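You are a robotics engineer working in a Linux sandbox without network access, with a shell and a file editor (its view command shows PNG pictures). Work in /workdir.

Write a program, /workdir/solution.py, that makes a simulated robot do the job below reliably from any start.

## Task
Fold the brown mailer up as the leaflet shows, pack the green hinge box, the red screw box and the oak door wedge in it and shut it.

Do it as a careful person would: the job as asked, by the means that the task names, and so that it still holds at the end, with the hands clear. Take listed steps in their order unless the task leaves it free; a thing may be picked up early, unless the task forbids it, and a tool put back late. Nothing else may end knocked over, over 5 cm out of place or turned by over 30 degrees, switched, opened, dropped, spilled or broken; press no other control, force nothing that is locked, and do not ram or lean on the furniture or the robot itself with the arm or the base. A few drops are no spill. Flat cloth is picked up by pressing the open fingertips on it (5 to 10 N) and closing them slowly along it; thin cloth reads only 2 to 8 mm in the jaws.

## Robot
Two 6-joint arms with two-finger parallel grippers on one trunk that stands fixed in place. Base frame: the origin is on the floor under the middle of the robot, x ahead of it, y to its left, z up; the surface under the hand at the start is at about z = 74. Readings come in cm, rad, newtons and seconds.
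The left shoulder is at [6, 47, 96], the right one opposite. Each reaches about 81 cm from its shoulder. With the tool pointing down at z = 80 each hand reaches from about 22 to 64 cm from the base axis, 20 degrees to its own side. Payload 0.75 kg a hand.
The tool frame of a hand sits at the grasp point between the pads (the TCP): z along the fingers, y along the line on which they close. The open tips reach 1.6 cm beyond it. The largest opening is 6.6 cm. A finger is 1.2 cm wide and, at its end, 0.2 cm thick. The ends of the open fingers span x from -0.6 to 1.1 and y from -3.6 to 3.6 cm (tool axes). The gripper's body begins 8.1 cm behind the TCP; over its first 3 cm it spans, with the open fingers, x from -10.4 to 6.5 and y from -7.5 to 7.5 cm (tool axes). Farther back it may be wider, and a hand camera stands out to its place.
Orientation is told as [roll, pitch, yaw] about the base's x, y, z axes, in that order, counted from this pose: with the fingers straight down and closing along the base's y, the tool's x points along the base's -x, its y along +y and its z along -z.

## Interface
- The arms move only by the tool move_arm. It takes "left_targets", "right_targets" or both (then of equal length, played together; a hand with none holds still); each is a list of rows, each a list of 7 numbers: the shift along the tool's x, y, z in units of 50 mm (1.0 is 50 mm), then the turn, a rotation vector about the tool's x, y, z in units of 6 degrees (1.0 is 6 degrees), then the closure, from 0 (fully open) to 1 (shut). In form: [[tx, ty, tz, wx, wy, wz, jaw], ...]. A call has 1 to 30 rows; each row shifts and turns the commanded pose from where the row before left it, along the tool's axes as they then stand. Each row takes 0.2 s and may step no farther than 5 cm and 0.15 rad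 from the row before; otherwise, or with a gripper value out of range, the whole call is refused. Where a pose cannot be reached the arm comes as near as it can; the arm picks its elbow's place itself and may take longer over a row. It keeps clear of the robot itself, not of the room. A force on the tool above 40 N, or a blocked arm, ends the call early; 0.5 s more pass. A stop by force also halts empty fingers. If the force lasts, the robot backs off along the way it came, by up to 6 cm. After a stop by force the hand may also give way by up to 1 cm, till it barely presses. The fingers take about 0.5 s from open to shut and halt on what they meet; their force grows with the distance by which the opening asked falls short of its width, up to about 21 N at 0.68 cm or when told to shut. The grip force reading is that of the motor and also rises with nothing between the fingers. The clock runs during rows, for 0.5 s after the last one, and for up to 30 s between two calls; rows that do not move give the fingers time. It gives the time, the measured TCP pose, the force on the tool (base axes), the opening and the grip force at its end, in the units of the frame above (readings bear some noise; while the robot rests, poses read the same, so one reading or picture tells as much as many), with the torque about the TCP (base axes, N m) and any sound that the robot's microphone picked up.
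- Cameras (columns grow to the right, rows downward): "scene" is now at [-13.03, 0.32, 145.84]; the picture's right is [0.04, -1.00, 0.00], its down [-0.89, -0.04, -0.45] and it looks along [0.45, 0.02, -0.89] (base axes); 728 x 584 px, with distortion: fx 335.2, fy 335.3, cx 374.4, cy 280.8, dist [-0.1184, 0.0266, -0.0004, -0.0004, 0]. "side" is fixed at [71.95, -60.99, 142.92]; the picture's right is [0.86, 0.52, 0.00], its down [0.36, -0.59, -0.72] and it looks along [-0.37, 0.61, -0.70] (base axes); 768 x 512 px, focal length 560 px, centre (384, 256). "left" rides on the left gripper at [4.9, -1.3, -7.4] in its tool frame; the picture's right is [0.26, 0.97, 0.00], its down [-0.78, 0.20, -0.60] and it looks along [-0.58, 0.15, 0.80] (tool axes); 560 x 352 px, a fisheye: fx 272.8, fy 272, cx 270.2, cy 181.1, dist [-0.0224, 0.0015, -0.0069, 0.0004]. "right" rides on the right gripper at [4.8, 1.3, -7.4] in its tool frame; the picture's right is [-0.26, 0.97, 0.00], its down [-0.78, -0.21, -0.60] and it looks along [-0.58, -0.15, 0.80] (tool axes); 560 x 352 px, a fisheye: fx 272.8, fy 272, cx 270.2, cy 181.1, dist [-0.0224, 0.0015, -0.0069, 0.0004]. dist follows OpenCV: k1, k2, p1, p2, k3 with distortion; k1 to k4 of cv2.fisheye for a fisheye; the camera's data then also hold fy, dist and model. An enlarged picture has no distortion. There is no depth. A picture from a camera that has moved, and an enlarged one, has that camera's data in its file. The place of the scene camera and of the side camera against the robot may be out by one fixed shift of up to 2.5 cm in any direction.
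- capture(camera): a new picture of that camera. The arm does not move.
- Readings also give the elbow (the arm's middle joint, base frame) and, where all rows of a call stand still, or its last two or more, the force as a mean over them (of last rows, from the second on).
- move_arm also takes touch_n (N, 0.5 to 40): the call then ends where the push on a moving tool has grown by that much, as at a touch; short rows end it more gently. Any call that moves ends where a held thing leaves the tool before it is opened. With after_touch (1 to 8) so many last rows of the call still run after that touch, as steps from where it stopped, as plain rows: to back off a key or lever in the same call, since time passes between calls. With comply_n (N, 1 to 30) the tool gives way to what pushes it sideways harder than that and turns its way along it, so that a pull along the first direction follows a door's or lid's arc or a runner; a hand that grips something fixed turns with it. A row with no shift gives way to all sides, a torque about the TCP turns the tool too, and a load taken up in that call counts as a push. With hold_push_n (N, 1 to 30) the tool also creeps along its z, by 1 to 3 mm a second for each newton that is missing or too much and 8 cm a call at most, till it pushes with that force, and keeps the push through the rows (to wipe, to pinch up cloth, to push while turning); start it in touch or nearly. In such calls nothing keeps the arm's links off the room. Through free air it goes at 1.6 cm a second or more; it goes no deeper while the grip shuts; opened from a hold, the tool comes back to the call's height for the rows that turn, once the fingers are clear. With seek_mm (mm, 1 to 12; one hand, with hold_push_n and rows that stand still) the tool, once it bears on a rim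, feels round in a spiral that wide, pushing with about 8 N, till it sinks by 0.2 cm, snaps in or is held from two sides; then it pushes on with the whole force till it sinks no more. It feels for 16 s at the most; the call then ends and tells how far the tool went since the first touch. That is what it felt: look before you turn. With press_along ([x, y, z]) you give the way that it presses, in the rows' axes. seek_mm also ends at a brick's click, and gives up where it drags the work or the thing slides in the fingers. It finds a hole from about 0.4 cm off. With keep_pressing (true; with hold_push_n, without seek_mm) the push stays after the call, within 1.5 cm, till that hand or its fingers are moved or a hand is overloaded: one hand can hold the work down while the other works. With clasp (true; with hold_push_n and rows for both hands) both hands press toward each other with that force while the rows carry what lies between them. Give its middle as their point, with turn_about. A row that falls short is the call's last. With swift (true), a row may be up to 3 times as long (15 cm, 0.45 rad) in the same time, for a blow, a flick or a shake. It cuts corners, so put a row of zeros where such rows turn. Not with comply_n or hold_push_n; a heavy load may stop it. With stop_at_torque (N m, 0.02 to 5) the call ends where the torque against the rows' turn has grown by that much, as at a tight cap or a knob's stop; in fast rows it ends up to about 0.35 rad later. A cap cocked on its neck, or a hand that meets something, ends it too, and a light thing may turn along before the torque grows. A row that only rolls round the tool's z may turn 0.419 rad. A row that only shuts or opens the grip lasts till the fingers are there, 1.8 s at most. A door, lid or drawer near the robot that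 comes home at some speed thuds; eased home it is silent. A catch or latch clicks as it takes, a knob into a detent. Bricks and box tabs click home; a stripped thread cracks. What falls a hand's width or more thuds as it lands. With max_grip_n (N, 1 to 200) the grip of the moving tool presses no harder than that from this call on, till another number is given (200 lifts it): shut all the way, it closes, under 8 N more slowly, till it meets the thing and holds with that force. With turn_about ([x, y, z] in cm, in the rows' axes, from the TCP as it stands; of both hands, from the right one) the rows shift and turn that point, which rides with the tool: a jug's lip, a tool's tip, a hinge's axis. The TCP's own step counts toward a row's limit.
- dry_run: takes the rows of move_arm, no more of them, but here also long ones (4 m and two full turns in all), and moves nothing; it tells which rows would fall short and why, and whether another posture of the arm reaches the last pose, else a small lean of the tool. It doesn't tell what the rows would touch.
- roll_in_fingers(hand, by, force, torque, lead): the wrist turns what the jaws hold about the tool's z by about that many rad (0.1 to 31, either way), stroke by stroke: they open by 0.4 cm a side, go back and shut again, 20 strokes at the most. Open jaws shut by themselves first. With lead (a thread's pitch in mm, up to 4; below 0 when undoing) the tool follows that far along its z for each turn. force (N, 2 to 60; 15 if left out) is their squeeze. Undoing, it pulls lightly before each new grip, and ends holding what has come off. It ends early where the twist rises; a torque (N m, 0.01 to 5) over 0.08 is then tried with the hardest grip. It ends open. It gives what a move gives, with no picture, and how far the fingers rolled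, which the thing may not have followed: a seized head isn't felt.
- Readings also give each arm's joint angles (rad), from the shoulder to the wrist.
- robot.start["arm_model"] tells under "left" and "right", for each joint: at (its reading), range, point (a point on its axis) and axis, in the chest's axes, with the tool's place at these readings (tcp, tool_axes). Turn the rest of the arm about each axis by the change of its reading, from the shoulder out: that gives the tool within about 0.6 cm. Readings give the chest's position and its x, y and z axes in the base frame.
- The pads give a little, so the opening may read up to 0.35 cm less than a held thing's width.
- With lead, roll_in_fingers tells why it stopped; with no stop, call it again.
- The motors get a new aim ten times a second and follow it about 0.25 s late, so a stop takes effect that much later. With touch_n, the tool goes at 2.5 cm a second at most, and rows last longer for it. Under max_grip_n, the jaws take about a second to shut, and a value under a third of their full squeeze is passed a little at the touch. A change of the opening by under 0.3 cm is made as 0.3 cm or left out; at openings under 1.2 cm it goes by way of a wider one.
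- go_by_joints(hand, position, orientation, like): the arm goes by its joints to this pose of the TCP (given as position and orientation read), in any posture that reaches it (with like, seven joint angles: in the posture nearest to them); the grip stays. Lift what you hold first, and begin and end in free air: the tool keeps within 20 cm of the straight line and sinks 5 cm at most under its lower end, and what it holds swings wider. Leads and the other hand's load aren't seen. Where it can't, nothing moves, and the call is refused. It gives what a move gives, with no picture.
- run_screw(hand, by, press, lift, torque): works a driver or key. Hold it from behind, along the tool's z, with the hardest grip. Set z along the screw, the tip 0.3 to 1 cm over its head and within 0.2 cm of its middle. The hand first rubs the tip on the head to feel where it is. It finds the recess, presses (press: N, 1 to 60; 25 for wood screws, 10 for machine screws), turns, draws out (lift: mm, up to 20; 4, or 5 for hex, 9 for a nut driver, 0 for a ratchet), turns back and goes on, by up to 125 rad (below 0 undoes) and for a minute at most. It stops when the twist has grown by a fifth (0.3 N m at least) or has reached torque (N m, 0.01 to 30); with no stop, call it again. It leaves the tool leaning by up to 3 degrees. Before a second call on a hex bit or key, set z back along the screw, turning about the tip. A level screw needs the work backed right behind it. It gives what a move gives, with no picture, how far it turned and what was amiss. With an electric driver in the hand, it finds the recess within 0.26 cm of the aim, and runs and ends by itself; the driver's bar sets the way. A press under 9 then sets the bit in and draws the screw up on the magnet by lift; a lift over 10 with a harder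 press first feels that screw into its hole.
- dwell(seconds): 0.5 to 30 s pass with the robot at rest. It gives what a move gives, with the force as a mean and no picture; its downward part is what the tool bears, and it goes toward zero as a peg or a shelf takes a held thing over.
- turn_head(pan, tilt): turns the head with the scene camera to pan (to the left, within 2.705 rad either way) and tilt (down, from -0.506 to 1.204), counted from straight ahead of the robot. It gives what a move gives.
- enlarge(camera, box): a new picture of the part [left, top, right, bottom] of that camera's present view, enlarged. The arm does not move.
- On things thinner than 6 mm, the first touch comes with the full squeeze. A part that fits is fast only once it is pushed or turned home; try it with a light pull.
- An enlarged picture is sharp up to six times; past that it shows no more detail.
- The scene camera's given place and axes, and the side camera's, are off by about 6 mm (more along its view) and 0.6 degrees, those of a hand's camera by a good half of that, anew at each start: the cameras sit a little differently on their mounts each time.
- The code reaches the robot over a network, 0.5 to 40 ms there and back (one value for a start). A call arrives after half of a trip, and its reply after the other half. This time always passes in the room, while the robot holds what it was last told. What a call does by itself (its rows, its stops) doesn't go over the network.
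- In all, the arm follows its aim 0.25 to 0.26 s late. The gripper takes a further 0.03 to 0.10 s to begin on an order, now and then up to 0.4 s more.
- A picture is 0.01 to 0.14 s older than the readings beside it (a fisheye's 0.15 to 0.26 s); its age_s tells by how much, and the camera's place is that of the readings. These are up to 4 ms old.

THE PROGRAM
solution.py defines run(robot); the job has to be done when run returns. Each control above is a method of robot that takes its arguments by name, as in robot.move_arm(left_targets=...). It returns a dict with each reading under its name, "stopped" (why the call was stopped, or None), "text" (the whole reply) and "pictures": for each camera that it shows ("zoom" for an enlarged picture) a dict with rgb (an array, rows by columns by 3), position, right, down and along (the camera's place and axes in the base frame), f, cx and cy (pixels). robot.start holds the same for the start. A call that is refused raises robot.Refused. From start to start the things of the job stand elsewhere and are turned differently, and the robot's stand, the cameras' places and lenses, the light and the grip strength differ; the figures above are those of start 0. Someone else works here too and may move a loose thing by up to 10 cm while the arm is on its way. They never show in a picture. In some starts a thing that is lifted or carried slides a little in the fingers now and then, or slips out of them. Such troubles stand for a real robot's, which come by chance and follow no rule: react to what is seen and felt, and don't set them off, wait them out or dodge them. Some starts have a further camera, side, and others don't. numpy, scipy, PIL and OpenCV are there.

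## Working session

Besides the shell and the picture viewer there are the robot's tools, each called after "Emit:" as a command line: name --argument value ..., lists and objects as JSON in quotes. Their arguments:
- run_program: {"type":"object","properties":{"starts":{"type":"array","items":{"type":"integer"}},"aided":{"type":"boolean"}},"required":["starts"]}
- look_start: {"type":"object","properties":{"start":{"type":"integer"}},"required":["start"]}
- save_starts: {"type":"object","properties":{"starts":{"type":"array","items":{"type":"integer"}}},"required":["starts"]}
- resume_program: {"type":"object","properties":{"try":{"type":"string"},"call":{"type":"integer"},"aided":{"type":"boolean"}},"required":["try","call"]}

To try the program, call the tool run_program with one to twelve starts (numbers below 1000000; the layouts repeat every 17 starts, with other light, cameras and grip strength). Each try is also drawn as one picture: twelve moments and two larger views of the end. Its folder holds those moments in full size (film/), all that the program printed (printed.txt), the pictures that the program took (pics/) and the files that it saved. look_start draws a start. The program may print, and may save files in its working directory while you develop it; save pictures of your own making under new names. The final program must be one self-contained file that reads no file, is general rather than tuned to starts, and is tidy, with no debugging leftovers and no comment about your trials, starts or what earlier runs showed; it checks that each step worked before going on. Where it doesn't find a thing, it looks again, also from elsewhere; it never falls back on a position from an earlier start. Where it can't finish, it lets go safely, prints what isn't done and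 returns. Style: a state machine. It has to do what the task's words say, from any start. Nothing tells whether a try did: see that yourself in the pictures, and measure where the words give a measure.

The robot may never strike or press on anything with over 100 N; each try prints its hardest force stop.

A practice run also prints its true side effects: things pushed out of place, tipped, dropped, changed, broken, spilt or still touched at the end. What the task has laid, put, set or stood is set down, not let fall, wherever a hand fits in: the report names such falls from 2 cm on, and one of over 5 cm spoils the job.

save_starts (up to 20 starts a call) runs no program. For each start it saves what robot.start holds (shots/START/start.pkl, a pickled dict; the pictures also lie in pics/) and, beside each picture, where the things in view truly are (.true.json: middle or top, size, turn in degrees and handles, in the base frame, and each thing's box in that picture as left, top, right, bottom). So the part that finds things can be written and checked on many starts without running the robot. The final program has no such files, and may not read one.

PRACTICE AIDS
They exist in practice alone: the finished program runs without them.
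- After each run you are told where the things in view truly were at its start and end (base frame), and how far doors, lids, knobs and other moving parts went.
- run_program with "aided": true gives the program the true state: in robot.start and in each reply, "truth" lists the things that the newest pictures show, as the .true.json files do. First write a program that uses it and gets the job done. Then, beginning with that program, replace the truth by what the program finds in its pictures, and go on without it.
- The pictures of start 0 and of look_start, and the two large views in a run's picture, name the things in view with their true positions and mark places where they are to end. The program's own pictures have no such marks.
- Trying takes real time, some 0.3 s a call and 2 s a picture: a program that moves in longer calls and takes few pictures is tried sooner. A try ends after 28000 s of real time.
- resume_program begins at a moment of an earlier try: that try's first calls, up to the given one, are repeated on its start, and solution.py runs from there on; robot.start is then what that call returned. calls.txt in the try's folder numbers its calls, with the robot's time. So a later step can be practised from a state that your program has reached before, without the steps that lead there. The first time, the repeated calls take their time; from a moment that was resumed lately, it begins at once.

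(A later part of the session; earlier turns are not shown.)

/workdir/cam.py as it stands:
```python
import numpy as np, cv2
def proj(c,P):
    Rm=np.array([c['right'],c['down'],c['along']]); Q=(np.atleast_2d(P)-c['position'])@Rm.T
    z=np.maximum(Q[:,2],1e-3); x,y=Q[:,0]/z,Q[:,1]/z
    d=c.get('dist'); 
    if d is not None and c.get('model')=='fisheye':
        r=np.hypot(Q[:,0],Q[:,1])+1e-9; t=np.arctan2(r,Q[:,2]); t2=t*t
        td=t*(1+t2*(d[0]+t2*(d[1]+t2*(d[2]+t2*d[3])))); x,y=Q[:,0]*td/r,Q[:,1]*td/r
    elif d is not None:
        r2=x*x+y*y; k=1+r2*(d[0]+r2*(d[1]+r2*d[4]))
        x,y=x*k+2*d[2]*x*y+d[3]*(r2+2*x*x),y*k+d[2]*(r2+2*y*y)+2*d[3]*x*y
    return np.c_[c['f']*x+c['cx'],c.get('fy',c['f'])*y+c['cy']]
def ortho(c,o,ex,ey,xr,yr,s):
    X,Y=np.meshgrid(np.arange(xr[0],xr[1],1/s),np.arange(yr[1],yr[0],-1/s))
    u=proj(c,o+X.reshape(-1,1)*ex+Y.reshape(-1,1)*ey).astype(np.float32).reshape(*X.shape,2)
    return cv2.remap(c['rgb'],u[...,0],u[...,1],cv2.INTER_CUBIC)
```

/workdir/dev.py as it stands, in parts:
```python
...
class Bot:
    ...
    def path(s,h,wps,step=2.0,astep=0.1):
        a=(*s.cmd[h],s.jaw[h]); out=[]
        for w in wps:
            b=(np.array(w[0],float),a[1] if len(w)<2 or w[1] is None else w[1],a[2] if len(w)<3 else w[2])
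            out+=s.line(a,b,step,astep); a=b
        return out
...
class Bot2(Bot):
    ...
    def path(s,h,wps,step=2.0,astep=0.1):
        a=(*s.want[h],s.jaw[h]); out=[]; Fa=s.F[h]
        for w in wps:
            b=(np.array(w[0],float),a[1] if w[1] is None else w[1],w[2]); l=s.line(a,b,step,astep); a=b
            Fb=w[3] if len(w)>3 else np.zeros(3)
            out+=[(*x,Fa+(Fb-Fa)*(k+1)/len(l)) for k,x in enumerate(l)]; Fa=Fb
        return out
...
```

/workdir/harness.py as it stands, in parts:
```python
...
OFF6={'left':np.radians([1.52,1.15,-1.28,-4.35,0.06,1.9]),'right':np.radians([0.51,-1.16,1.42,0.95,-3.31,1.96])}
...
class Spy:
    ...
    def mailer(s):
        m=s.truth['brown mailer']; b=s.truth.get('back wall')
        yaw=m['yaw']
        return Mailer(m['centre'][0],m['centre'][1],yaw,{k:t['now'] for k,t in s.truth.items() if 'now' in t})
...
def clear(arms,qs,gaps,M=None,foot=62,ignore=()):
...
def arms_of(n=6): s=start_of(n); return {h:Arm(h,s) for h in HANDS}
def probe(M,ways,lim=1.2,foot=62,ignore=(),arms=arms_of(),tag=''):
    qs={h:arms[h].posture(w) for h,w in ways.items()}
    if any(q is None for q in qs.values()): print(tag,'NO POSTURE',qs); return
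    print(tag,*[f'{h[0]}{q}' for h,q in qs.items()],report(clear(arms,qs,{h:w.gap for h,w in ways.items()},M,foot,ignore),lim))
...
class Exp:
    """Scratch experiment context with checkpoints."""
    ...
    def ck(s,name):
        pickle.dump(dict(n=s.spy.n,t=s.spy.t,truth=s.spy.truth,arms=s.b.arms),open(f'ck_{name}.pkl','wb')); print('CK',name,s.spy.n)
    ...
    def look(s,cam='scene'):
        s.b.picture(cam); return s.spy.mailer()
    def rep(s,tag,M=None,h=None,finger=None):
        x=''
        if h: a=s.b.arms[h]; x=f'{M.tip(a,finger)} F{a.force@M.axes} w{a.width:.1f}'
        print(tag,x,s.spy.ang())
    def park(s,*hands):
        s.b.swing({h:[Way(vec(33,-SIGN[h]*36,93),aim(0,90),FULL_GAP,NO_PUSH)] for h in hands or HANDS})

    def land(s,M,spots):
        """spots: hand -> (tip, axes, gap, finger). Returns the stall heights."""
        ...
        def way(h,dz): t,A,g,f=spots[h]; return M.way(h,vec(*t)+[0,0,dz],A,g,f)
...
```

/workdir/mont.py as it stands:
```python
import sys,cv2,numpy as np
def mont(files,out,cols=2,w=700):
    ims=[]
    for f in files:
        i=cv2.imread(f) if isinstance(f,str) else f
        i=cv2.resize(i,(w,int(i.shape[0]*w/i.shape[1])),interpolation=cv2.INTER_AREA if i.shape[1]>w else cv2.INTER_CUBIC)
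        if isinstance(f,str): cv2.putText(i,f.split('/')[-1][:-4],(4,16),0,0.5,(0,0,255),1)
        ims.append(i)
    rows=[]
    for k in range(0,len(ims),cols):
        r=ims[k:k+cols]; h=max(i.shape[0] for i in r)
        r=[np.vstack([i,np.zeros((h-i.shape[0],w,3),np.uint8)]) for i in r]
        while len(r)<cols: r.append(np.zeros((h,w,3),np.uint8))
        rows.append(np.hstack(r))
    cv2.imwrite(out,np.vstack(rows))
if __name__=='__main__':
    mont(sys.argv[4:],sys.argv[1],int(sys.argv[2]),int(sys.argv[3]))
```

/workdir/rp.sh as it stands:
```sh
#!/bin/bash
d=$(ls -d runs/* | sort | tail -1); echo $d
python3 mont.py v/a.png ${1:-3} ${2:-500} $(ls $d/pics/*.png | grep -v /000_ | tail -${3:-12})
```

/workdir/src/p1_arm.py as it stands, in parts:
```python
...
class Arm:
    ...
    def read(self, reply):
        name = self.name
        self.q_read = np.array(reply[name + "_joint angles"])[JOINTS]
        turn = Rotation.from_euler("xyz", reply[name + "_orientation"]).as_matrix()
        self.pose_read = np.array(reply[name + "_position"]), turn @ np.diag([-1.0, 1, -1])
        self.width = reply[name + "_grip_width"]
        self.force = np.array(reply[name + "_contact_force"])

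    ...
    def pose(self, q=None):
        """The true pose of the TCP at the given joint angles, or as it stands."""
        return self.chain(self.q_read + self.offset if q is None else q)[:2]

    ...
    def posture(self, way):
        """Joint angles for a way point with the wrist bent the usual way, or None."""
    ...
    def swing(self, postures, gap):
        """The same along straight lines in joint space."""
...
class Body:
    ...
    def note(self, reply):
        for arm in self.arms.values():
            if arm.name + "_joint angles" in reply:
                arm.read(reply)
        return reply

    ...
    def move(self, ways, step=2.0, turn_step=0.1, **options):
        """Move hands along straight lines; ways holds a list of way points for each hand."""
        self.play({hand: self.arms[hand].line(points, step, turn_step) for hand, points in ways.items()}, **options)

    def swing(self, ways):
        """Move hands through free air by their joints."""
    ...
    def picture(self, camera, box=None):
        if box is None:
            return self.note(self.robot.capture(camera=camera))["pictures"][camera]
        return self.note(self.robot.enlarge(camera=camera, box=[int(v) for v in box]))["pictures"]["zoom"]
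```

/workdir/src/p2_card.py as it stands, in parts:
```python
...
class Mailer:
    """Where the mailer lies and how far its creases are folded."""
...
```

Emit:
run_program --starts '[6]' --aided true

```text
start 6: the program crashed; ended at 34 s after 22 calls; force stops 0; side effects: hp mailer lid is still touched; picture: runs/015_start6/film.png
truly, at the start (base frame, cm): brown mailer middle [32.4, -5.9, 74.1], turned -98.0 degrees; green hinge box middle [24.9, 40.8, 74.9], turned -17.0 degrees; brown mailer inside top [32.8, -5.9, 74.3], turned -98.0 degrees; red screw box middle [28.6, -34.8, 74.9], turned -167.0 degrees; oak door wedge middle [42.0, -30.8, 74.9], turned 155.0 degrees; brown mailer right back ear middle [39.4, -18.7, 74.1], turned to 0.0 degrees (shut 90.0, open 0.0); brown mailer right lid wing middle [48.3, -18.9, 74.1], turned to 0.0 degrees (shut 90.0, open 0.0); brown mailer right wall top middle [30.2, -22.0, 74.1], turned to 0.0 degrees (shut 90.0, open 0.0); brown mailer left outer wall middle [34.1, 6.7, 74.1], turned to -0.0 degrees (shut 90.0, open 0.0); brown mailer right inner wall middle [29.7, -25.4, 74.1], turned to 0.0 degrees (shut 90.0, open 0.0); brown mailer left wall top middle [34.6, 10.2, 74.1], turned to 0.0 degrees (shut 90.0, open 0.0); brown mailer right outer wall middle [30.7, -18.5, 74.1], turned to -0.0 degrees (shut 90.0, open 0.0); brown mailer left inner wall middle [35.0, 13.6, 74.1], turned to 0.0 degrees (shut 90.0, open 0.0); brown mailer left back ear middle [42.6, 4.6, 74.1], turned to 0.0 degrees (shut 90.0, open 0.0); brown mailer left front ear middle [25.4, 6.9, 74.1], turned to -0.0 degrees (shut 90.0, open 0.0); brown mailer back wall middle [41.1, -7.1, 74.1], turned to -0.0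 degrees (shut 90.0, open 0.0)
truly, at the end (base frame, cm): brown mailer middle [32.9, -1.1, 74.2], turned -89.0 degrees; green hinge box middle [24.9, 40.8, 74.9], turned -17.0 degrees; brown mailer inside top [33.3, -1.1, 74.3], turned -89.0 degrees; red screw box middle [28.6, -34.8, 74.9], turned -167.0 degrees; oak door wedge middle [42.0, -30.8, 74.9], turned 155.0 degrees; brown mailer lid middle [50.4, -0.8, 74.1], turned to 0.0 degrees (shut 90.0, open 0.0); brown mailer left lid wing middle [50.3, 10.0, 74.2], turned to 0.2 degrees (shut 90.0, open 0.0); brown mailer back wall middle [41.8, -0.9, 74.1], turned to -0.0 degrees (shut 90.0, open 0.0); brown mailer tuck flap middle [58.7, -0.7, 74.2], turned to 0.2 degrees (shut 90.0, open 0.0); brown mailer left back ear middle [41.4, 10.8, 74.2], turned to 0.2 degrees (shut 90.0, open 0.0); brown mailer right lid wing middle [50.6, -11.6, 74.2], turned to 0.1 degrees (shut 90.0, open 0.0); brown mailer right back ear middle [41.8, -12.7, 74.2], turned to 0.1 degrees (shut 90.0, open 0.0); brown mailer left outer wall middle [32.8, 11.7, 74.2], turned to 0.1 degrees (shut 90.0, open 0.0); brown mailer left wall top middle [32.7, 15.2, 74.2], turned to 0.2 degrees (shut 90.0, open 0.0); brown mailer left inner wall middle [32.7, 18.6, 74.2], turned to 0.1 degrees (shut 90.0, open 0.0); brown mailer right outer wall middle [33.1, -13.8, 74.2], turned to 0.0 degrees (shut 90.0, open 0.0)
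truly, parts that move: brown mailer right back ear turns from 90 (shut) to 0 (open) degrees: 0 at the start, 0 to 0.1 on the way, 0.1 at the end; brown mailer right lid wing turns from 90 (shut) to 0 (open) degrees: 0 at the start, 0 to 0.1 on the way, 0.1 at the end; brown mailer right wall top turns from 90 (shut) to 0 (open) degrees: 0 at the start, 0 to 0.2 on the way, 0.2 at the end; brown mailer left outer wall turns from 90 (shut) to 0 (open) degrees: -0 at the start, -0 to 0.2 on the way, 0.1 at the end; brown mailer right inner wall turns from 90 (shut) to 0 (open) degrees: 0 at the start, 0 to 0.1 on the way, 0.1 at the end; brown mailer left wall top turns from 90 (shut) to 0 (open) degrees: 0 at the start, 0 to 0.2 on the way, 0.2 at the end; brown mailer right outer wall turns from 90 (shut) to 0 (open) degrees: -0 at the start, -0 to -0 on the way, 0 at the end; brown mailer left inner wall turns from 90 (shut) to 0 (open) degrees: 0 at the start, 0 to 0.1 on the way, 0.1 at the end
start   |[32.4, -5.9, 74.1] -98 t0
  land right [9.  2.  0.3] err 0.42 d 0.1 F [-2.6 -5.6 16. ]
  land left [9.  2.  0.3] err -0.29 d 0.9 F [-3.9  6.3 11.7]
press [9.07 2.03 0.7 ] F[-4.76  3.67  3.8 ] w0.0  |[32.4, -5.8, 74.1] -98 t0
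dragged [10.1   2.74  0.72] F[10.7 -4.  17.4] w0.0  |[33.1, -1.1, 74.1] -89 t0
dragged [8.63 1.83 0.08] F[3.8 2.4 4.3] w0.0  |[33.1, -1.1, 74.1] -89 t0
after   |[33.0, -0.9, 74.2] -89 t0
CK dragged 12
  land right (0, 17, 0.3) err 0.85 d 0.1 F [-4.9 -4.6  8.9]
  land left (14.7, 17.3, 0) err -0.36 d 0.9 F [-13.2   9.8  16.2]
edge [13.66 17.35 -0.3 ] F[-10.62  -6.52   5.8 ] w6.6  |[33.0, -1.0, 74.2] -89 t0
lift [10.95 16.    2.79] F[-3.33 -1.94 -1.  ] w6.6  |[32.9, -1.1, 74.2] -89 t0
lift [10.95 16.    2.79] F[-3.33 -1.94 -1.  ] w6.6  |[32.9, -1.1, 74.2] -89 t0
CK wing 22
Traceback (most recent call last):
  File "solution.py", line 24, in run
    b.move({L:[M.way(L,(15.5,17,4.5),aim(180,60,-90),6.5,out),M.way(L,(15.5,16.5,z0+0.6),A,5,out)]},step=1); e.rep('off',M,L,out)
    ~~~~~~^^^^^^^^^^^^^^^^^^^^^^^^^^^^^^^^^^^^^^^^^^^^^^^^^^^^^^^^^^^^^^^^^^^^^^^^^^^^^^^^^^^^^^^^^^^^^^^^^
  File "/workdir/src/p1_arm.py", line 170, in move
    self.play({hand: self.arms[hand].line(points, step, turn_step) for hand, points in ways.items()}, **options)
                     ~~~~~~~~~~~~~~~~~~~~^^^^^^^^^^^^^^^^^^^^^^^^^
  File "/workdir/src/p1_arm.py", line 99, in line
    raise Trouble(f"the {self.name} hand cannot reach {np.round(way.p)}")
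S.Trouble: the left hand cannot reach [49. 14. 77.]
```

```bash
cd /workdir && ./rp.sh 2 700 1
```

```text
runs/015_start6
```

View /workdir/v/a.png

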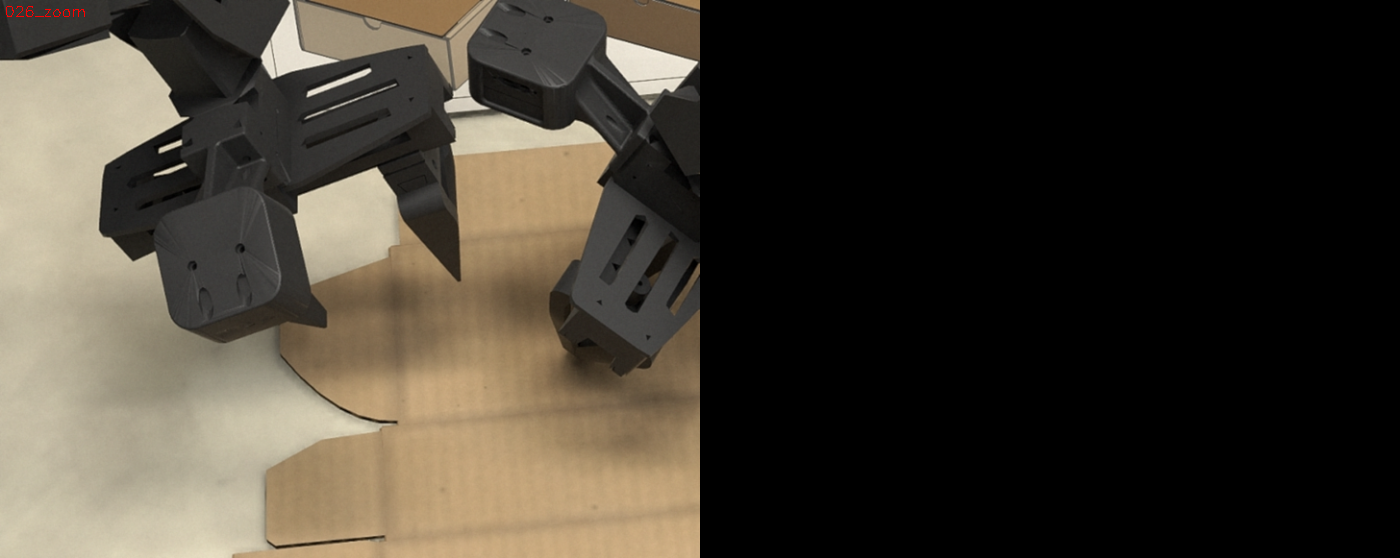

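```bash
cd /workdir && cat > solution.py <<'EOF'
import sys; sys.path.insert(0,'/workdir')
from harness import *
def run(robot):
    e=Exp(robot,(15,'dragged')); b=e.b; L,R=LEFT,RIGHT; M=e.spy.mailer()
    H=aim(150,60); out=(1,0,0); A=aim(180,70,90); Y=18
    b.swing({R:[M.way(R,(2,17,6),H,4)],L:[M.way(L,(15,Y,6),A,6.5,out)]})
    z=e.land(M,{R:((2,17,0.3),H,4,None),L:((14.7,Y,0),A,6.5,out)}); z0=z[L]
    b.move({R:[M.way(R,(2,17,z[R]),H,4,push=(0,0,-12))]}); e.rep('hold',M,R); e.ck('landed')
    b.picture(L)
    for k in range(2):
        b.move({L:[M.way(L,(13.6,Y,z0),A,6.5,out,(-3,0,-2)),M.way(L,(13.6,Y,z0),A,6.5,out,(-6,0,-2))]},step=0.4); e.rep('edge',M,L,out)
        b.picture(L)
        r=5.17
        for t in (0,1.5,3,5,7,10,15,20,30,40,50):
            b.move({L:[M.way(L,(WING_X+r*cos(t),Y,z0+r*sin(t)),A,6.5,out,vec(-cos(t),0,-sin(t))*6)]},step=0.7); e.rep(t,M,L,out)
            if t in (3,10): b.picture(L)
        break
    b.picture(L); e.ck('wing')
EOF
```

```text
(no output)
```

Emit:
resume_program --try "015_start6" --call 12 --aided true

```text
start 6: the program ran to its end; ended at 36 s after 23 calls; force stops 0; side effects: hp mailer lid is still touched; picture: runs/016_start6/film.png
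truly, at the start (base frame, cm): brown mailer middle [32.4, -5.9, 74.1], turned -98.0 degrees; green hinge box middle [24.9, 40.8, 74.9], turned -17.0 degrees; brown mailer inside top [32.8, -5.9, 74.3], turned -98.0 degrees; red screw box middle [28.6, -34.8, 74.9], turned -167.0 degrees; oak door wedge middle [42.0, -30.8, 74.9], turned 155.0 degrees; brown mailer right back ear middle [39.4, -18.7, 74.1], turned to 0.0 degrees (shut 90.0, open 0.0); brown mailer right lid wing middle [48.3, -18.9, 74.1], turned to 0.0 degrees (shut 90.0, open 0.0); brown mailer right wall top middle [30.2, -22.0, 74.1], turned to 0.0 degrees (shut 90.0, open 0.0); brown mailer left outer wall middle [34.1, 6.7, 74.1], turned to -0.0 degrees (shut 90.0, open 0.0); brown mailer right inner wall middle [29.7, -25.4, 74.1], turned to 0.0 degrees (shut 90.0, open 0.0); brown mailer left wall top middle [34.6, 10.2, 74.1], turned to 0.0 degrees (shut 90.0, open 0.0); brown mailer right outer wall middle [30.7, -18.5, 74.1], turned to -0.0 degrees (shut 90.0, open 0.0); brown mailer left inner wall middle [35.0, 13.6, 74.1], turned to 0.0 degrees (shut 90.0, open 0.0); brown mailer left back ear middle [42.6, 4.6, 74.1], turned to 0.0 degrees (shut 90.0, open 0.0); brown mailer left front ear middle [25.4, 6.9, 74.1], turned to -0.0 degrees (shut 90.0, open 0.0); brown mailer back wall middle [41.1, -7.1, 74.1], turned to -0.0 degrees (shut 90.0, open 0.0)
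truly, at the end (base frame, cm): brown mailer middle [32.9, -1.1, 74.2], turned -89.0 degrees; green hinge box middle [24.9, 40.8, 74.9], turned -17.0 degrees; brown mailer inside top [33.3, -1.1, 74.3], turned -89.0 degrees; red screw box middle [28.6, -34.8, 74.9], turned -167.0 degrees; oak door wedge middle [42.0, -30.8, 74.9], turned 155.0 degrees; brown mailer lid middle [50.4, -0.9, 74.1], turned to 0.1 degrees (shut 90.0, open 0.0); brown mailer left lid wing middle [50.3, 9.9, 74.2], turned to 0.3 degrees (shut 90.0, open 0.0); brown mailer right lid wing middle [50.5, -11.7, 74.2], turned to 0.2 degrees (shut 90.0, open 0.0); brown mailer back wall middle [41.7, -1.0, 74.2], turned to -0.1 degrees (shut 90.0, open 0.0); brown mailer tuck flap middle [58.6, -0.8, 74.1], turned to 0.0 degrees (shut 90.0, open 0.0); brown mailer left back ear middle [41.5, 10.7, 74.2], turned to 0.1 degrees (shut 90.0, open 0.0); brown mailer right back ear middle [41.7, -12.8, 74.2], turned to 0.2 degrees (shut 90.0, open 0.0); brown mailer left outer wall middle [32.8, 11.6, 74.2], turned to -0.0 degrees (shut 90.0, open 0.0); brown mailer left wall top middle [32.7, 15.1, 74.2], turned to 0.2 degrees (shut 90.0, open 0.0); brown mailer right outer wall middle [33.1, -13.9, 74.2], turned to 0.1 degrees (shut 90.0, open 0.0); brown mailer left inner wall middle [32.7, 18.5, 74.2], turned to 0.1 degrees (shut 90.0, open 0.0)
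truly, parts that move: brown mailer right back ear turns from 90 (shut) to 0 (open) degrees: 0 at the start, 0 to 0.2 on the way, 0.2 at the end; brown mailer right lid wing turns from 90 (shut) to 0 (open) degrees: 0 at the start, 0 to 0.2 on the way, 0.2 at the end; brown mailer right wall top turns from 90 (shut) to 0 (open) degrees: 0 at the start, 0 to 0.2 on the way, 0.2 at the end; brown mailer left outer wall turns from 90 (shut) to 0 (open) degrees: -0 at the start, -0 to -0 on the way, -0 at the end; brown mailer right inner wall turns from 90 (shut) to 0 (open) degrees: 0 at the start, 0 to 0.1 on the way, 0.1 at the end; brown mailer left wall top turns from 90 (shut) to 0 (open) degrees: 0 at the start, 0 to 0.2 on the way, 0.2 at the end; brown mailer right outer wall turns from 90 (shut) to 0 (open) degrees: -0 at the start, -0 to 0.1 on the way, 0.1 at the end; brown mailer left inner wall turns from 90 (shut) to 0 (open) degrees: 0 at the start, 0 to 0.1 on the way, 0.1 at the end
  land right (2, 17, 0.3) err 0.88 d 0.1 F [-5.4 -5.6 10.8]
  land left (14.7, 18, 0) err -0.32 d 0.9 F [-11.9   9.9  13.5]
hold [ 2.13 17.15  1.11] F[-5.31  5.39  9.  ] w4.0  |[33.0, -0.9, 74.2] -89 t0
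CK landed 18
edge [13.62 17.88 -0.43] F[-9.95 -2.73  6.6 ] w6.6  |[33.0, -1.0, 74.2] -89 t0
0 [13.54 17.97 -0.32] F[-8.38 -4.65  1.7 ] w6.6  |[32.9, -1.0, 74.2] -89 t0
1.5 [13.54 17.97 -0.32] F[-9.26 -3.14  0.4 ] w6.6  |[32.9, -1.0, 74.2] -89 t0
3 [13.53 17.96 -0.29] F[-6.73 -1.68 -0.9 ] w6.6  |[32.9, -1.1, 74.2] -89 t0
5 [13.5  17.94 -0.29] F[-3.7   5.97 -3.1 ] w6.6  |[32.9, -1.1, 74.2] -89 t0
7 [13.5  17.92 -0.15] F[-3.26  7.86 -4.6 ] w6.6 lW=2 |[32.9, -1.1, 74.2] -89 t0
10 [13.46 17.95  0.13] F[-3.41  5.46 -3.3 ] w6.6 lW=5 |[32.9, -1.1, 74.2] -89 t0
15 [12.88 17.48  0.59] F[-2.39  0.84 -4.  ] w6.6  |[32.9, -1.1, 74.2] -89 t0
20 [11.13 16.16  0.94] F[ 0.6   0.19 -4.3 ] w6.6  |[32.9, -1.1, 74.2] -89 t0
30 [11.07 16.14  1.45] F[-0.4  -0.19 -3.6 ] w6.6  |[32.9, -1.1, 74.2] -89 t0
40 [11.1  16.43  2.  ] F[-0.08  1.   -3.  ] w6.6  |[32.9, -1.1, 74.2] -89 t0
50 [10.98 16.66  2.63] F[-2.74 -2.45 -0.6 ] w6.6  |[32.9, -1.1, 74.2] -89 t0
CK wing 35
```

```bash
cd /workdir && ./rp.sh 2 800 4
```

```text
runs/016_start6
```

View /workdir/v/a.png

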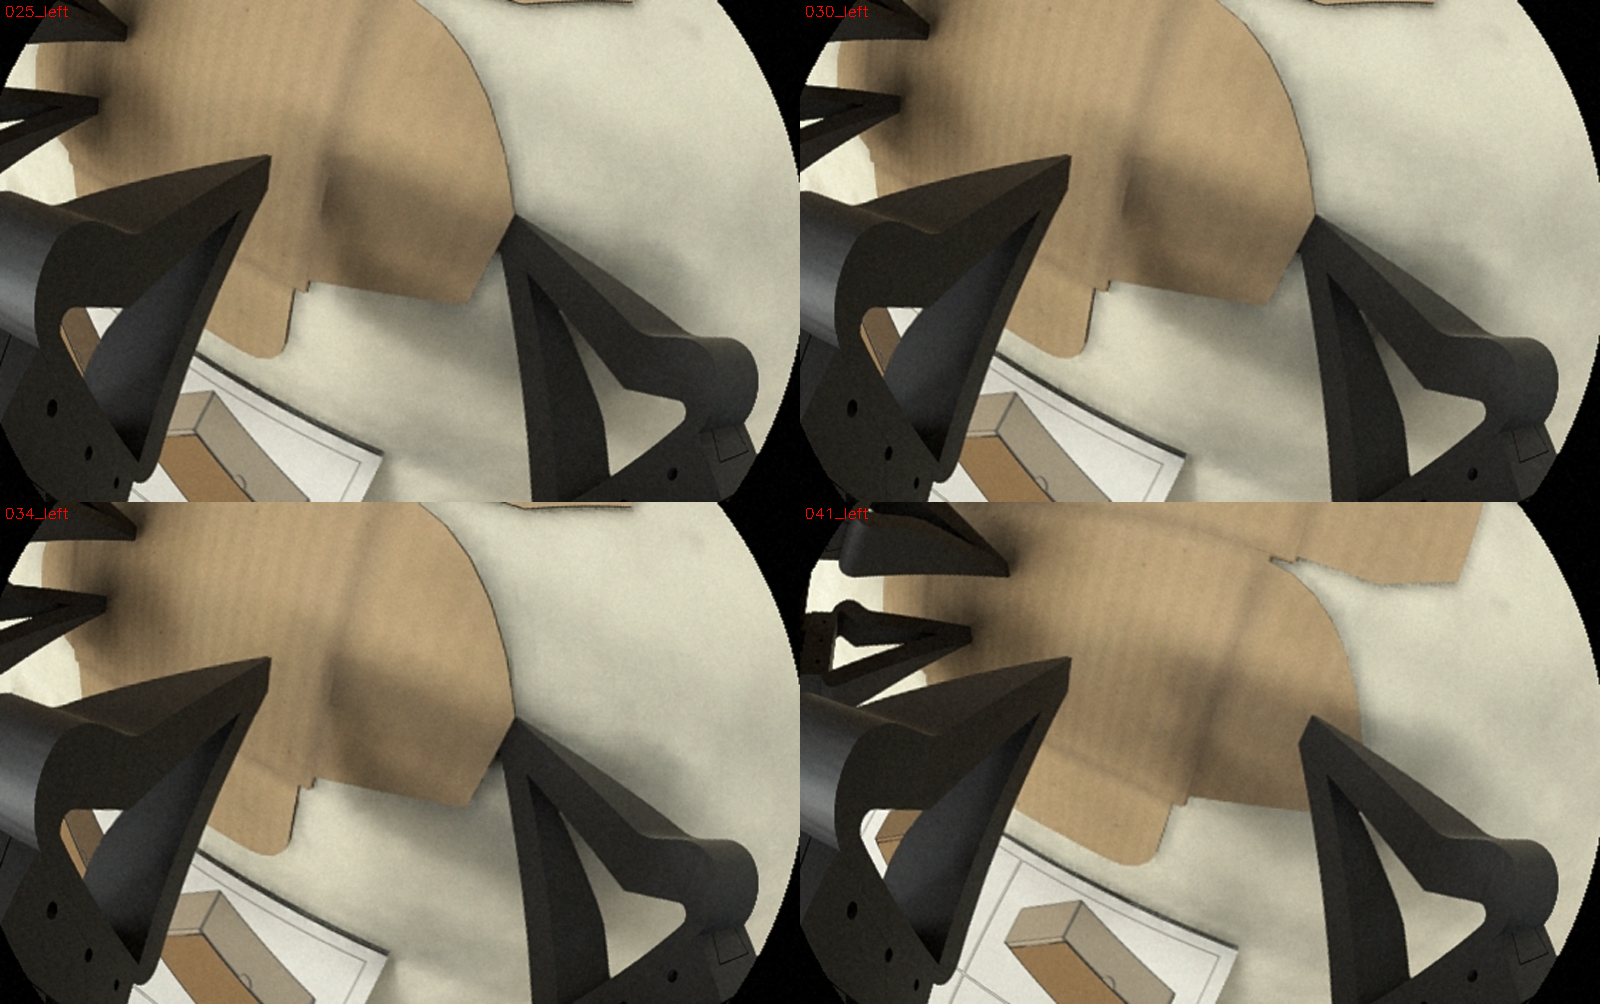

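```bash
cd /workdir
cat > t2.py <<'EOF'
from harness import *
import random
random.seed(1); M=Mailer(33,-0.9,-89); arms=arms_of(); out=[]
while len(out)<26:
    tip=(random.uniform(-3,20),random.uniform(-8,22),random.uniform(4,16)); o=(random.uniform(100,220),random.choice([35,45,55,70,80,90]),random.choice([0,0,90,90,-90,45]))
    ok=True
    for h in HANDS:
        w=M.way(h,tip,aim(*o),FULL_GAP); q=arms[h].posture(w)
        if q is None or q[4]<0.35 or abs(q[3])>2.5 or abs(q[5])>2.6 or q[2]<0.5: ok=False; break
        if min(clear(arms,{h:q},{h:FULL_GAP},None,62).values())<3: ok=False; break
        # camera must look at the blank
        c=w.p+w.R@vec(4.9,1.3*SIGN[h],-7.4); d=w.R@vec(-0.58,-0.15*SIGN[h],0.8)
        if d[2]>-0.45: ok=False; break
        g=M.axes.T@(c+d*(74-c[2])/d[2]-M.origin)
        if abs(g[0])>16 or not -8<g[1]<22: ok=False; break
    if ok: out.append((tip,o,q))
# order greedily
seq=[out.pop(0)]
while out:
    k=min(range(len(out)),key=lambda i:np.abs(out[i][2]-seq[-1][2]).max()); seq.append(out.pop(k))
for h in HANDS:
  qs=[arms[h].posture(M.way(h,t,aim(*o),FULL_GAP)) for t,o,_ in seq]
  for i,(a,c) in enumerate(zip(qs,qs[1:])):
    m=min(min(min(clear(arms,{h:q},{h:FULL_GAP},None,62).values()),arms[h].pose(q)[0][2]-76) for q in np.linspace(a,c,10))
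    if m<2.5: print(h,i,m)
pickle.dump([(t,o) for t,o,_ in seq],open('calposes.pkl','wb'))
for t,o,q in seq: print(np.round(t),np.round(o),q)
EOF
python3 t2.py
```

```text
[8. 3. 7.] [159.  70.  90.] [0.84 0.47 1.79 0.24 0.56 1.02]
[ 7.  7. 13.] [163.  70.  90.] [0.78 0.45 1.56 0.22 0.83 0.94]
[ 1.  1. 16.] [160.  80.  90.] [1.   0.52 1.33 0.05 1.13 1.32]
[2. 6. 7.] [103.  80.  45.] [ 0.98  0.73  1.23 -0.13  1.05  1.58]
[9. 3. 8.] [125.  90.  90.] [0.89 0.59 1.46 0.   1.09 1.83]
[6. 4. 5.] [138.  80.  90.] [ 0.92  0.62  1.55 -0.01  0.8   1.64]
[ 9. -1. 12.] [147.  80.  90.] [0.96 0.34 1.76 0.01 0.86 1.5 ]
[16. -7.  4.] [118.  90.   0.] [0.99 0.36 2.05 0.   0.74 0.49]
[4. 6. 4.] [146.  70.   0.] [ 0.88  0.62  1.6   0.08  0.57 -0.18]
[ 9. -3.  7.] [185.  70.  45.] [ 0.87  0.38  1.93  0.43  0.63 -0.35]
[11. -7.  7.] [196.  70.  45.] [ 0.9   0.32  2.05  0.49  0.63 -0.56]
[ 6. -3.  9.] [213.  90.   0.] [ 1.04  0.53  1.53 -0.    1.08 -1.13]
[16.  4.  7.] [204.  90.   0.] [ 0.77  0.48  1.7  -0.    0.97 -1.24]
[13.  5.  9.] [130.  70. -90.] [ 0.81  0.35  1.89 -0.07  0.55 -1.42]
[15. 16.  7.] [201.  90.   0.] [ 0.62  0.79  1.13 -0.    1.22 -1.34]
[16. 21. 11.] [121.  90. -90.] [ 0.57  0.9   0.78 -0.    1.46 -1.56]
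[10.  2.  7.] [216.  35.  90.] [ 0.5   0.73  1.63  1.03  1.24 -0.74]
[ 8.  0. 11.] [215.  35.  90.] [ 0.57  0.62  1.68  1.06  1.21 -0.65]
[-1. -7.  4.] [191.  45.  90.] [ 0.96  0.59  1.92  1.52  0.54 -0.59]
[ 3. -0. 13.] [217.  80.  90.] [0.95 0.57 1.34 0.18 1.19 0.21]
[7. 7. 9.] [200.  90.  45.] [ 0.85  0.7   1.23 -0.    1.21 -0.3 ]
[10. 14. 13.] [199.  80.  45.] [ 0.67  0.72  1.05  0.17  1.32 -0.5 ]
[-0. -2. 11.] [218.  80.  45.] [ 1.    0.66  1.22  0.18  1.2  -0.52]
[15. 10.  6.] [154.  90.   0.] [ 0.7   0.63  1.47 -0.    1.04 -0.43]
[-3.  8. 13.] [140.  80.   0.] [ 0.95  0.87  0.77 -0.01  1.33  0.07]
[ 1. -5. 10.] [121.  55. -90.] [ 1.29  0.41  1.88 -0.85  0.53 -0.18]
```

```bash
cd /workdir && cat > solution.py <<'EOF'
import sys; sys.path.insert(0,'/workdir')
from harness import *
def run(robot):
    e=Exp(robot,(15,'dragged')); b=e.b; L,R=LEFT,RIGHT; M=e.spy.mailer(); data=[]
    def shot(h,kind,**kw):
        a=b.arms[h]; d=dict(h=h,kind=kind,q=a.q_read.copy(),qw=a.q.copy(),cmd=a.command,force=a.force.copy(),pose=a.pose_read,width=a.width,torque=e.spy.last.get(h+'_torque'),**kw)
        b.note(b.robot.dwell(seconds=0.5)); d['q2']=a.q_read.copy(); d['pose']=a.pose_read
        d['pic']=b.picture(h); d['truth']=dict(e.spy.truth); data.append(d)
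    data.append(dict(kind='scene',pic=b.picture('scene'),truth=dict(e.spy.truth)))
    u=_p=__import__('cam').proj(data[0]['pic'],M.origin+M.axes@vec(0,8,0))[0]
    data.append(dict(kind='zoom',pic=b.picture('scene',[u[0]-120,u[1]-96,u[0]+120,u[1]+96])))
    for h in HANDS:
        for t,o in pickle.load(open('/workdir/calposes.pkl','rb')):
            b.swing({h:[M.way(h,t,aim(*o),FULL_GAP)]}); shot(h,'free')
        for t,o in (((0,0,0.3),(180,90,0)),((12,0,0.3),(180,80,90)),((20,0,0.3),(180,60,90)),((10,18,0.3),(180,70,90)),((2,17,0.3),(150,60,0)),((6,-3,0.3),(175,45,0)),((3,-8,0.3),(90,75,90))):
            A=aim(*o); b.swing({h:[M.way(h,vec(*t)+[0,0,9],A,0)]})
            z=e.land(M,{h:(t,A,0,None)}); shot(h,'touch',tip=t)
            b.move({h:[M.way(h,vec(*t)+[0,0,10],A,0)]})
        e.park(h)
    pickle.dump(data,open('data.pkl','wb'))
EOF
```

```text
(no output)
```

Emit:
resume_program --try "015_start6" --call 12 --aided true

```text
start 6: the program crashed; ended at 154 s after 127 calls; force stops 0; side effects: none; picture: runs/017_start6/film.png
truly, at the start (base frame, cm): brown mailer middle [32.4, -5.9, 74.1], turned -98.0 degrees; green hinge box middle [24.9, 40.8, 74.9], turned -17.0 degrees; brown mailer inside top [32.8, -5.9, 74.3], turned -98.0 degrees; red screw box middle [28.6, -34.8, 74.9], turned -167.0 degrees; oak door wedge middle [42.0, -30.8, 74.9], turned 155.0 degrees; brown mailer right back ear middle [39.4, -18.7, 74.1], turned to 0.0 degrees (shut 90.0, open 0.0); brown mailer right lid wing middle [48.3, -18.9, 74.1], turned to 0.0 degrees (shut 90.0, open 0.0); brown mailer right wall top middle [30.2, -22.0, 74.1], turned to 0.0 degrees (shut 90.0, open 0.0); brown mailer left outer wall middle [34.1, 6.7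, 74.1], turned to -0.0 degrees (shut 90.0, open 0.0); brown mailer right inner wall middle [29.7, -25.4, 74.1], turned to 0.0 degrees (shut 90.0, open 0.0); brown mailer left wall top middle [34.6, 10.2, 74.1], turned to 0.0 degrees (shut 90.0, open 0.0); brown mailer right outer wall middle [30.7, -18.5, 74.1], turned to -0.0 degrees (shut 90.0, open 0.0); brown mailer left inner wall middle [35.0, 13.6, 74.1], turned to 0.0 degrees (shut 90.0, open 0.0); brown mailer left back ear middle [42.6, 4.6, 74.1], turned to 0.0 degrees (shut 90.0, open 0.0); brown mailer left front ear middle [25.4, 6.9, 74.1], turned to -0.0 degrees (shut 90.0, open 0.0); brown mailer back wall middle [41.1, -7.1, 74.1], turned to -0.0 degrees (shut 90.0, open 0.0)
truly, at the end (base frame, cm): brown mailer middle [33.6, -1.5, 74.2], turned -90.0 degrees; green hinge box middle [24.9, 40.8, 74.9], turned -17.0 degrees; brown mailer inside top [34.0, -1.5, 74.3], turned -90.0 degrees; red screw box middle [28.6, -34.8, 74.9], turned -167.0 degrees; oak door wedge middle [42.0, -30.8, 74.9], turned 155.0 degrees; brown mailer front wall middle [24.8, -1.5, 74.2], turned to 0.1 degrees (shut 90.0, open 0.0); brown mailer left front ear middle [24.9, 10.3, 74.2], turned to 0.1 degrees (shut 90.0, open 0.0); brown mailer left outer wall middle [33.6, 11.3, 74.2], turned to 0.0 degrees (shut 90.0, open 0.0); brown mailer left wall top middle [33.6, 14.7, 74.2], turned to -0.1 degrees (shut 90.0, open 0.0); brown mailer right front ear middle [24.9, -13.2, 74.2], turned to 0.1 degrees (shut 90.0, open 0.0); brown mailer back wall middle [42.4, -1.5, 74.2], turned to -0.0 degrees (shut 90.0, open 0.0); brown mailer left inner wall middle [33.6, 18.2, 74.2], turned to 0.1 degrees (shut 90.0, open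 0.0); brown mailer right outer wall middle [33.5, -14.3, 74.2], turned to -0.0 degrees (shut 90.0, open 0.0); brown mailer left back ear middle [42.3, 10.2, 74.2], turned to 0.1 degrees (shut 90.0, open 0.0); brown mailer right wall top middle [33.5, -17.7, 74.2], turned to 0.2 degrees (shut 90.0, open 0.0); brown mailer right inner wall middle [33.5, -21.2, 74.2], turned to 0.1 degrees (shut 90.0, open 0.0)
truly, parts that move: brown mailer right back ear turns from 90 (shut) to 0 (open) degrees: 0 at the start, 0 to 0.1 on the way, 0.1 at the end; brown mailer right lid wing turns from 90 (shut) to 0 (open) degrees: 0 at the start, 0 to 0.1 on the way, 0.1 at the end; brown mailer right wall top turns from 90 (shut) to 0 (open) degrees: 0 at the start, 0 to 0.2 on the way, 0.2 at the end; brown mailer left outer wall turns from 90 (shut) to 0 (open) degrees: -0 at the start, -0 to -0 on the way, 0 at the end; brown mailer right inner wall turns from 90 (shut) to 0 (open) degrees: 0 at the start, 0 to 0.1 on the way, 0.1 at the end; brown mailer left wall top turns from 90 (shut) to 0 (open) degrees: 0 at the start, -0.2 to 0.2 on the way, -0.1 at the end; brown mailer right outer wall turns from 90 (shut) to 0 (open) degrees: -0 at the start, -0 to -0 on the way, -0 at the end; brown mailer left inner wall turns from 90 (shut) to 0 (open) degrees: 0 at the start, 0 to 0.2 on the way, 0.1 at the end
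  land left (0, 0, 0.3) err -0.48 d 0.9 F [-6.   8.9 11.5]
  land left (12, 0, 0.3) err -0.40 d 0.9 F [-3.   4.2 12.2]
  land left (20, 0, 0.3) err -0.28 d 0.9 F [-5.6  5.6 16. ]
  land left (10, 18, 0.3) err -0.42 d 0.9 F [-2.1  1.7  6.8]
  land left (2, 17, 0.3) err 0.01 d 0.5 F [-5.6  5.5  6.6]
  land left (6, -3, 0.3) err 0.33 d 0.1 F [-3.1  4.   7.1]
Traceback (most recent call last):
  File "solution.py", line 17, in run
    z=e.land(M,{h:(t,A,0,None)}); shot(h,'touch',tip=t)
  File "/workdir/harness.py", line 127, in land
    b.move({h:[way(h,1.2)] for h in spots},step=1.5)
    ~~~~~~^^^^^^^^^^^^^^^^^^^^^^^^^^^^^^^^^^^^^^^^^^
  File "/workdir/src/p1_arm.py", line 170, in move
    self.play({hand: self.arms[hand].line(points, step, turn_step) for hand, points in ways.items()}, **options)
                     ~~~~~~~~~~~~~~~~~~~~^^^^^^^^^^^^^^^^^^^^^^^^^
  File "/workdir/src/p1_arm.py", line 99, in line
    raise Trouble(f"the {self.name} hand cannot reach {np.round(way.p)}")
S.Trouble: the left hand cannot reach [25.  2. 77.]
```

```bash
cd /workdir && python3 - <<'EOF'
s=open('solution.py').read()
s=s.replace(",((3,-8,0.3),(90,75,90))):","):").replace("        e.park(h)\n    pickle.dump(data,open('data.pkl','wb'))","        pickle.dump(data,open('data.pkl','wb')); e.park(h); M=e.look(); e.rep('now')")
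open('solution.py','w').write(s)
EOF
```

```text
(no output)
```

Emit:
resume_program --try "015_start6" --call 12 --aided true

```text
start 6: the program ran to its end; ended at 277 s after 243 calls; force stops 0; side effects: none; picture: runs/018_start6/film.png
truly, at the start (base frame, cm): brown mailer middle [32.4, -5.9, 74.1], turned -98.0 degrees; green hinge box middle [24.9, 40.8, 74.9], turned -17.0 degrees; brown mailer inside top [32.8, -5.9, 74.3], turned -98.0 degrees; red screw box middle [28.6, -34.8, 74.9], turned -167.0 degrees; oak door wedge middle [42.0, -30.8, 74.9], turned 155.0 degrees; brown mailer right back ear middle [39.4, -18.7, 74.1], turned to 0.0 degrees (shut 90.0, open 0.0); brown mailer right lid wing middle [48.3, -18.9, 74.1], turned to 0.0 degrees (shut 90.0, open 0.0); brown mailer right wall top middle [30.2, -22.0, 74.1], turned to 0.0 degrees (shut 90.0, open 0.0); brown mailer left outer wall middle [34.1, 6.7, 74.1], turned to -0.0 degrees (shut 90.0, open 0.0); brown mailer right inner wall middle [29.7, -25.4, 74.1], turned to 0.0 degrees (shut 90.0, open 0.0); brown mailer left wall top middle [34.6, 10.2, 74.1], turned to 0.0 degrees (shut 90.0, open 0.0); brown mailer right outer wall middle [30.7, -18.5, 74.1], turned to -0.0 degrees (shut 90.0, open 0.0); brown mailer left inner wall middle [35.0, 13.6, 74.1], turned to 0.0 degrees (shut 90.0, open 0.0); brown mailer left back ear middle [42.6, 4.6, 74.1], turned to 0.0 degrees (shut 90.0, open 0.0); brown mailer left front ear middle [25.4, 6.9, 74.1], turned to -0.0 degrees (shut 90.0, open 0.0); brown mailer back wall middle [41.1, -7.1, 74.1], turned to -0.0 degrees (shut 90.0, open 0.0)
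truly, at the end (base frame, cm): brown mailer middle [34.3, -0.8, 74.2], turned -90.0 degrees; green hinge box middle [24.9, 40.8, 74.9], turned -17.0 degrees; brown mailer inside top [34.7, -0.8, 74.3], turned -90.0 degrees; red screw box middle [28.6, -34.8, 74.9], turned -167.0 degrees; oak door wedge middle [42.0, -30.8, 74.9], turned 155.0 degrees; brown mailer right inner wall middle [34.3, -20.4, 74.2], turned to 0.1 degrees (shut 90.0, open 0.0); brown mailer left inner wall middle [34.3, 18.9, 74.2], turned to 0.1 degrees (shut 90.0, open 0.0); brown mailer right wall top middle [34.3, -17.0, 74.2], turned to -0.1 degrees (shut 90.0, open 0.0); brown mailer left wall top middle [34.3, 15.5, 74.2], turned to -0.1 degrees (shut 90.0, open 0.0); brown mailer right outer wall middle [34.3, -13.5, 74.2], turned to 0.0 degrees (shut 90.0, open 0.0); brown mailer left outer wall middle [34.3, 12.0, 74.2], turned to 0.0 degrees (shut 90.0, open 0.0); brown mailer right front ear middle [25.7, -12.5, 74.2], turned to 0.1 degrees (shut 90.0, open 0.0); brown mailer right back ear middle [43.0, -12.5, 74.2], turned to 0.1 degrees (shut 90.0, open 0.0); brown mailer left front ear middle [25.6, 11.0, 74.2], turned to 0.1 degrees (shut 90.0, open 0.0); brown mailer left back ear middle [43.0, 11.0, 74.2], turned to 0.2 degrees (shut 90.0, open 0.0); brown mailer right lid wing middle [51.8, -11.5, 74.2], turned to 0.2 degrees (shut 90.0, open 0.0)
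truly, parts that move: brown mailer right back ear turns from 90 (shut) to 0 (open) degrees: 0 at the start, 0 to 0.1 on the way, 0.1 at the end; brown mailer right lid wing turns from 90 (shut) to 0 (open) degrees: 0 at the start, 0 to 0.2 on the way, 0.2 at the end; brown mailer right wall top turns from 90 (shut) to 0 (open) degrees: 0 at the start, -0.1 to 0.2 on the way, -0.1 at the end; brown mailer left outer wall turns from 90 (shut) to 0 (open) degrees: -0 at the start, -0 to -0 on the way, 0 at the end; brown mailer right inner wall turns from 90 (shut) to 0 (open) degrees: 0 at the start, 0 to 0.1 on the way, 0.1 at the end; brown mailer left wall top turns from 90 (shut) to 0 (open) degrees: 0 at the start, -0.2 to 0.2 on the way, -0.1 at the end; brown mailer right outer wall turns from 90 (shut) to 0 (open) degrees: -0 at the start, -0 to -0 on the way, 0 at the end; brown mailer left inner wall turns from 90 (shut) to 0 (open) degrees: 0 at the start, 0 to 0.2 on the way, 0.1 at the end
  land left (0, 0, 0.3) err -0.48 d 0.9 F [-6.2  9.6 11.4]
  land left (12, 0, 0.3) err -0.32 d 0.9 F [-2.4  3.2 11.3]
  land left (20, 0, 0.3) err -0.28 d 0.9 F [-5.3  6.2 15. ]
  land left (10, 18, 0.3) err -0.47 d 0.9 F [-5.6  4.8  7.4]
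  land left (2, 17, 0.3) err 0.01 d 0.5 F [-5.8  5.6  6.3]
  land left (6, -3, 0.3) err 0.38 d 0.1 F [-1.7  3.2  6.2]
now   |[33.7, -1.5, 74.2] -90 t0
  land right (0, 0, 0.3) err 0.43 d 0.1 F [-2.  -4.2 12.6]
  land right (12, 0, 0.3) err 0.26 d 0.1 F [-2.3 -1.9 11.2]
  land right (20, 0, 0.3) err 0.27 d 0.1 F [-5.3 -3.2  8.5]
  land right (10, 18, 0.3) err 0.46 d 0.1 F [-0.9 -2.8  9. ]
  land right (2, 17, 0.3) err 0.84 d 0.1 F [-3.6 -3.8 10.7]
  land right (6, -3, 0.3) err 0.83 d 0.1 F [-1.7 -1.4 10. ]
now   |[34.3, -0.8, 74.2] -90 t0
```

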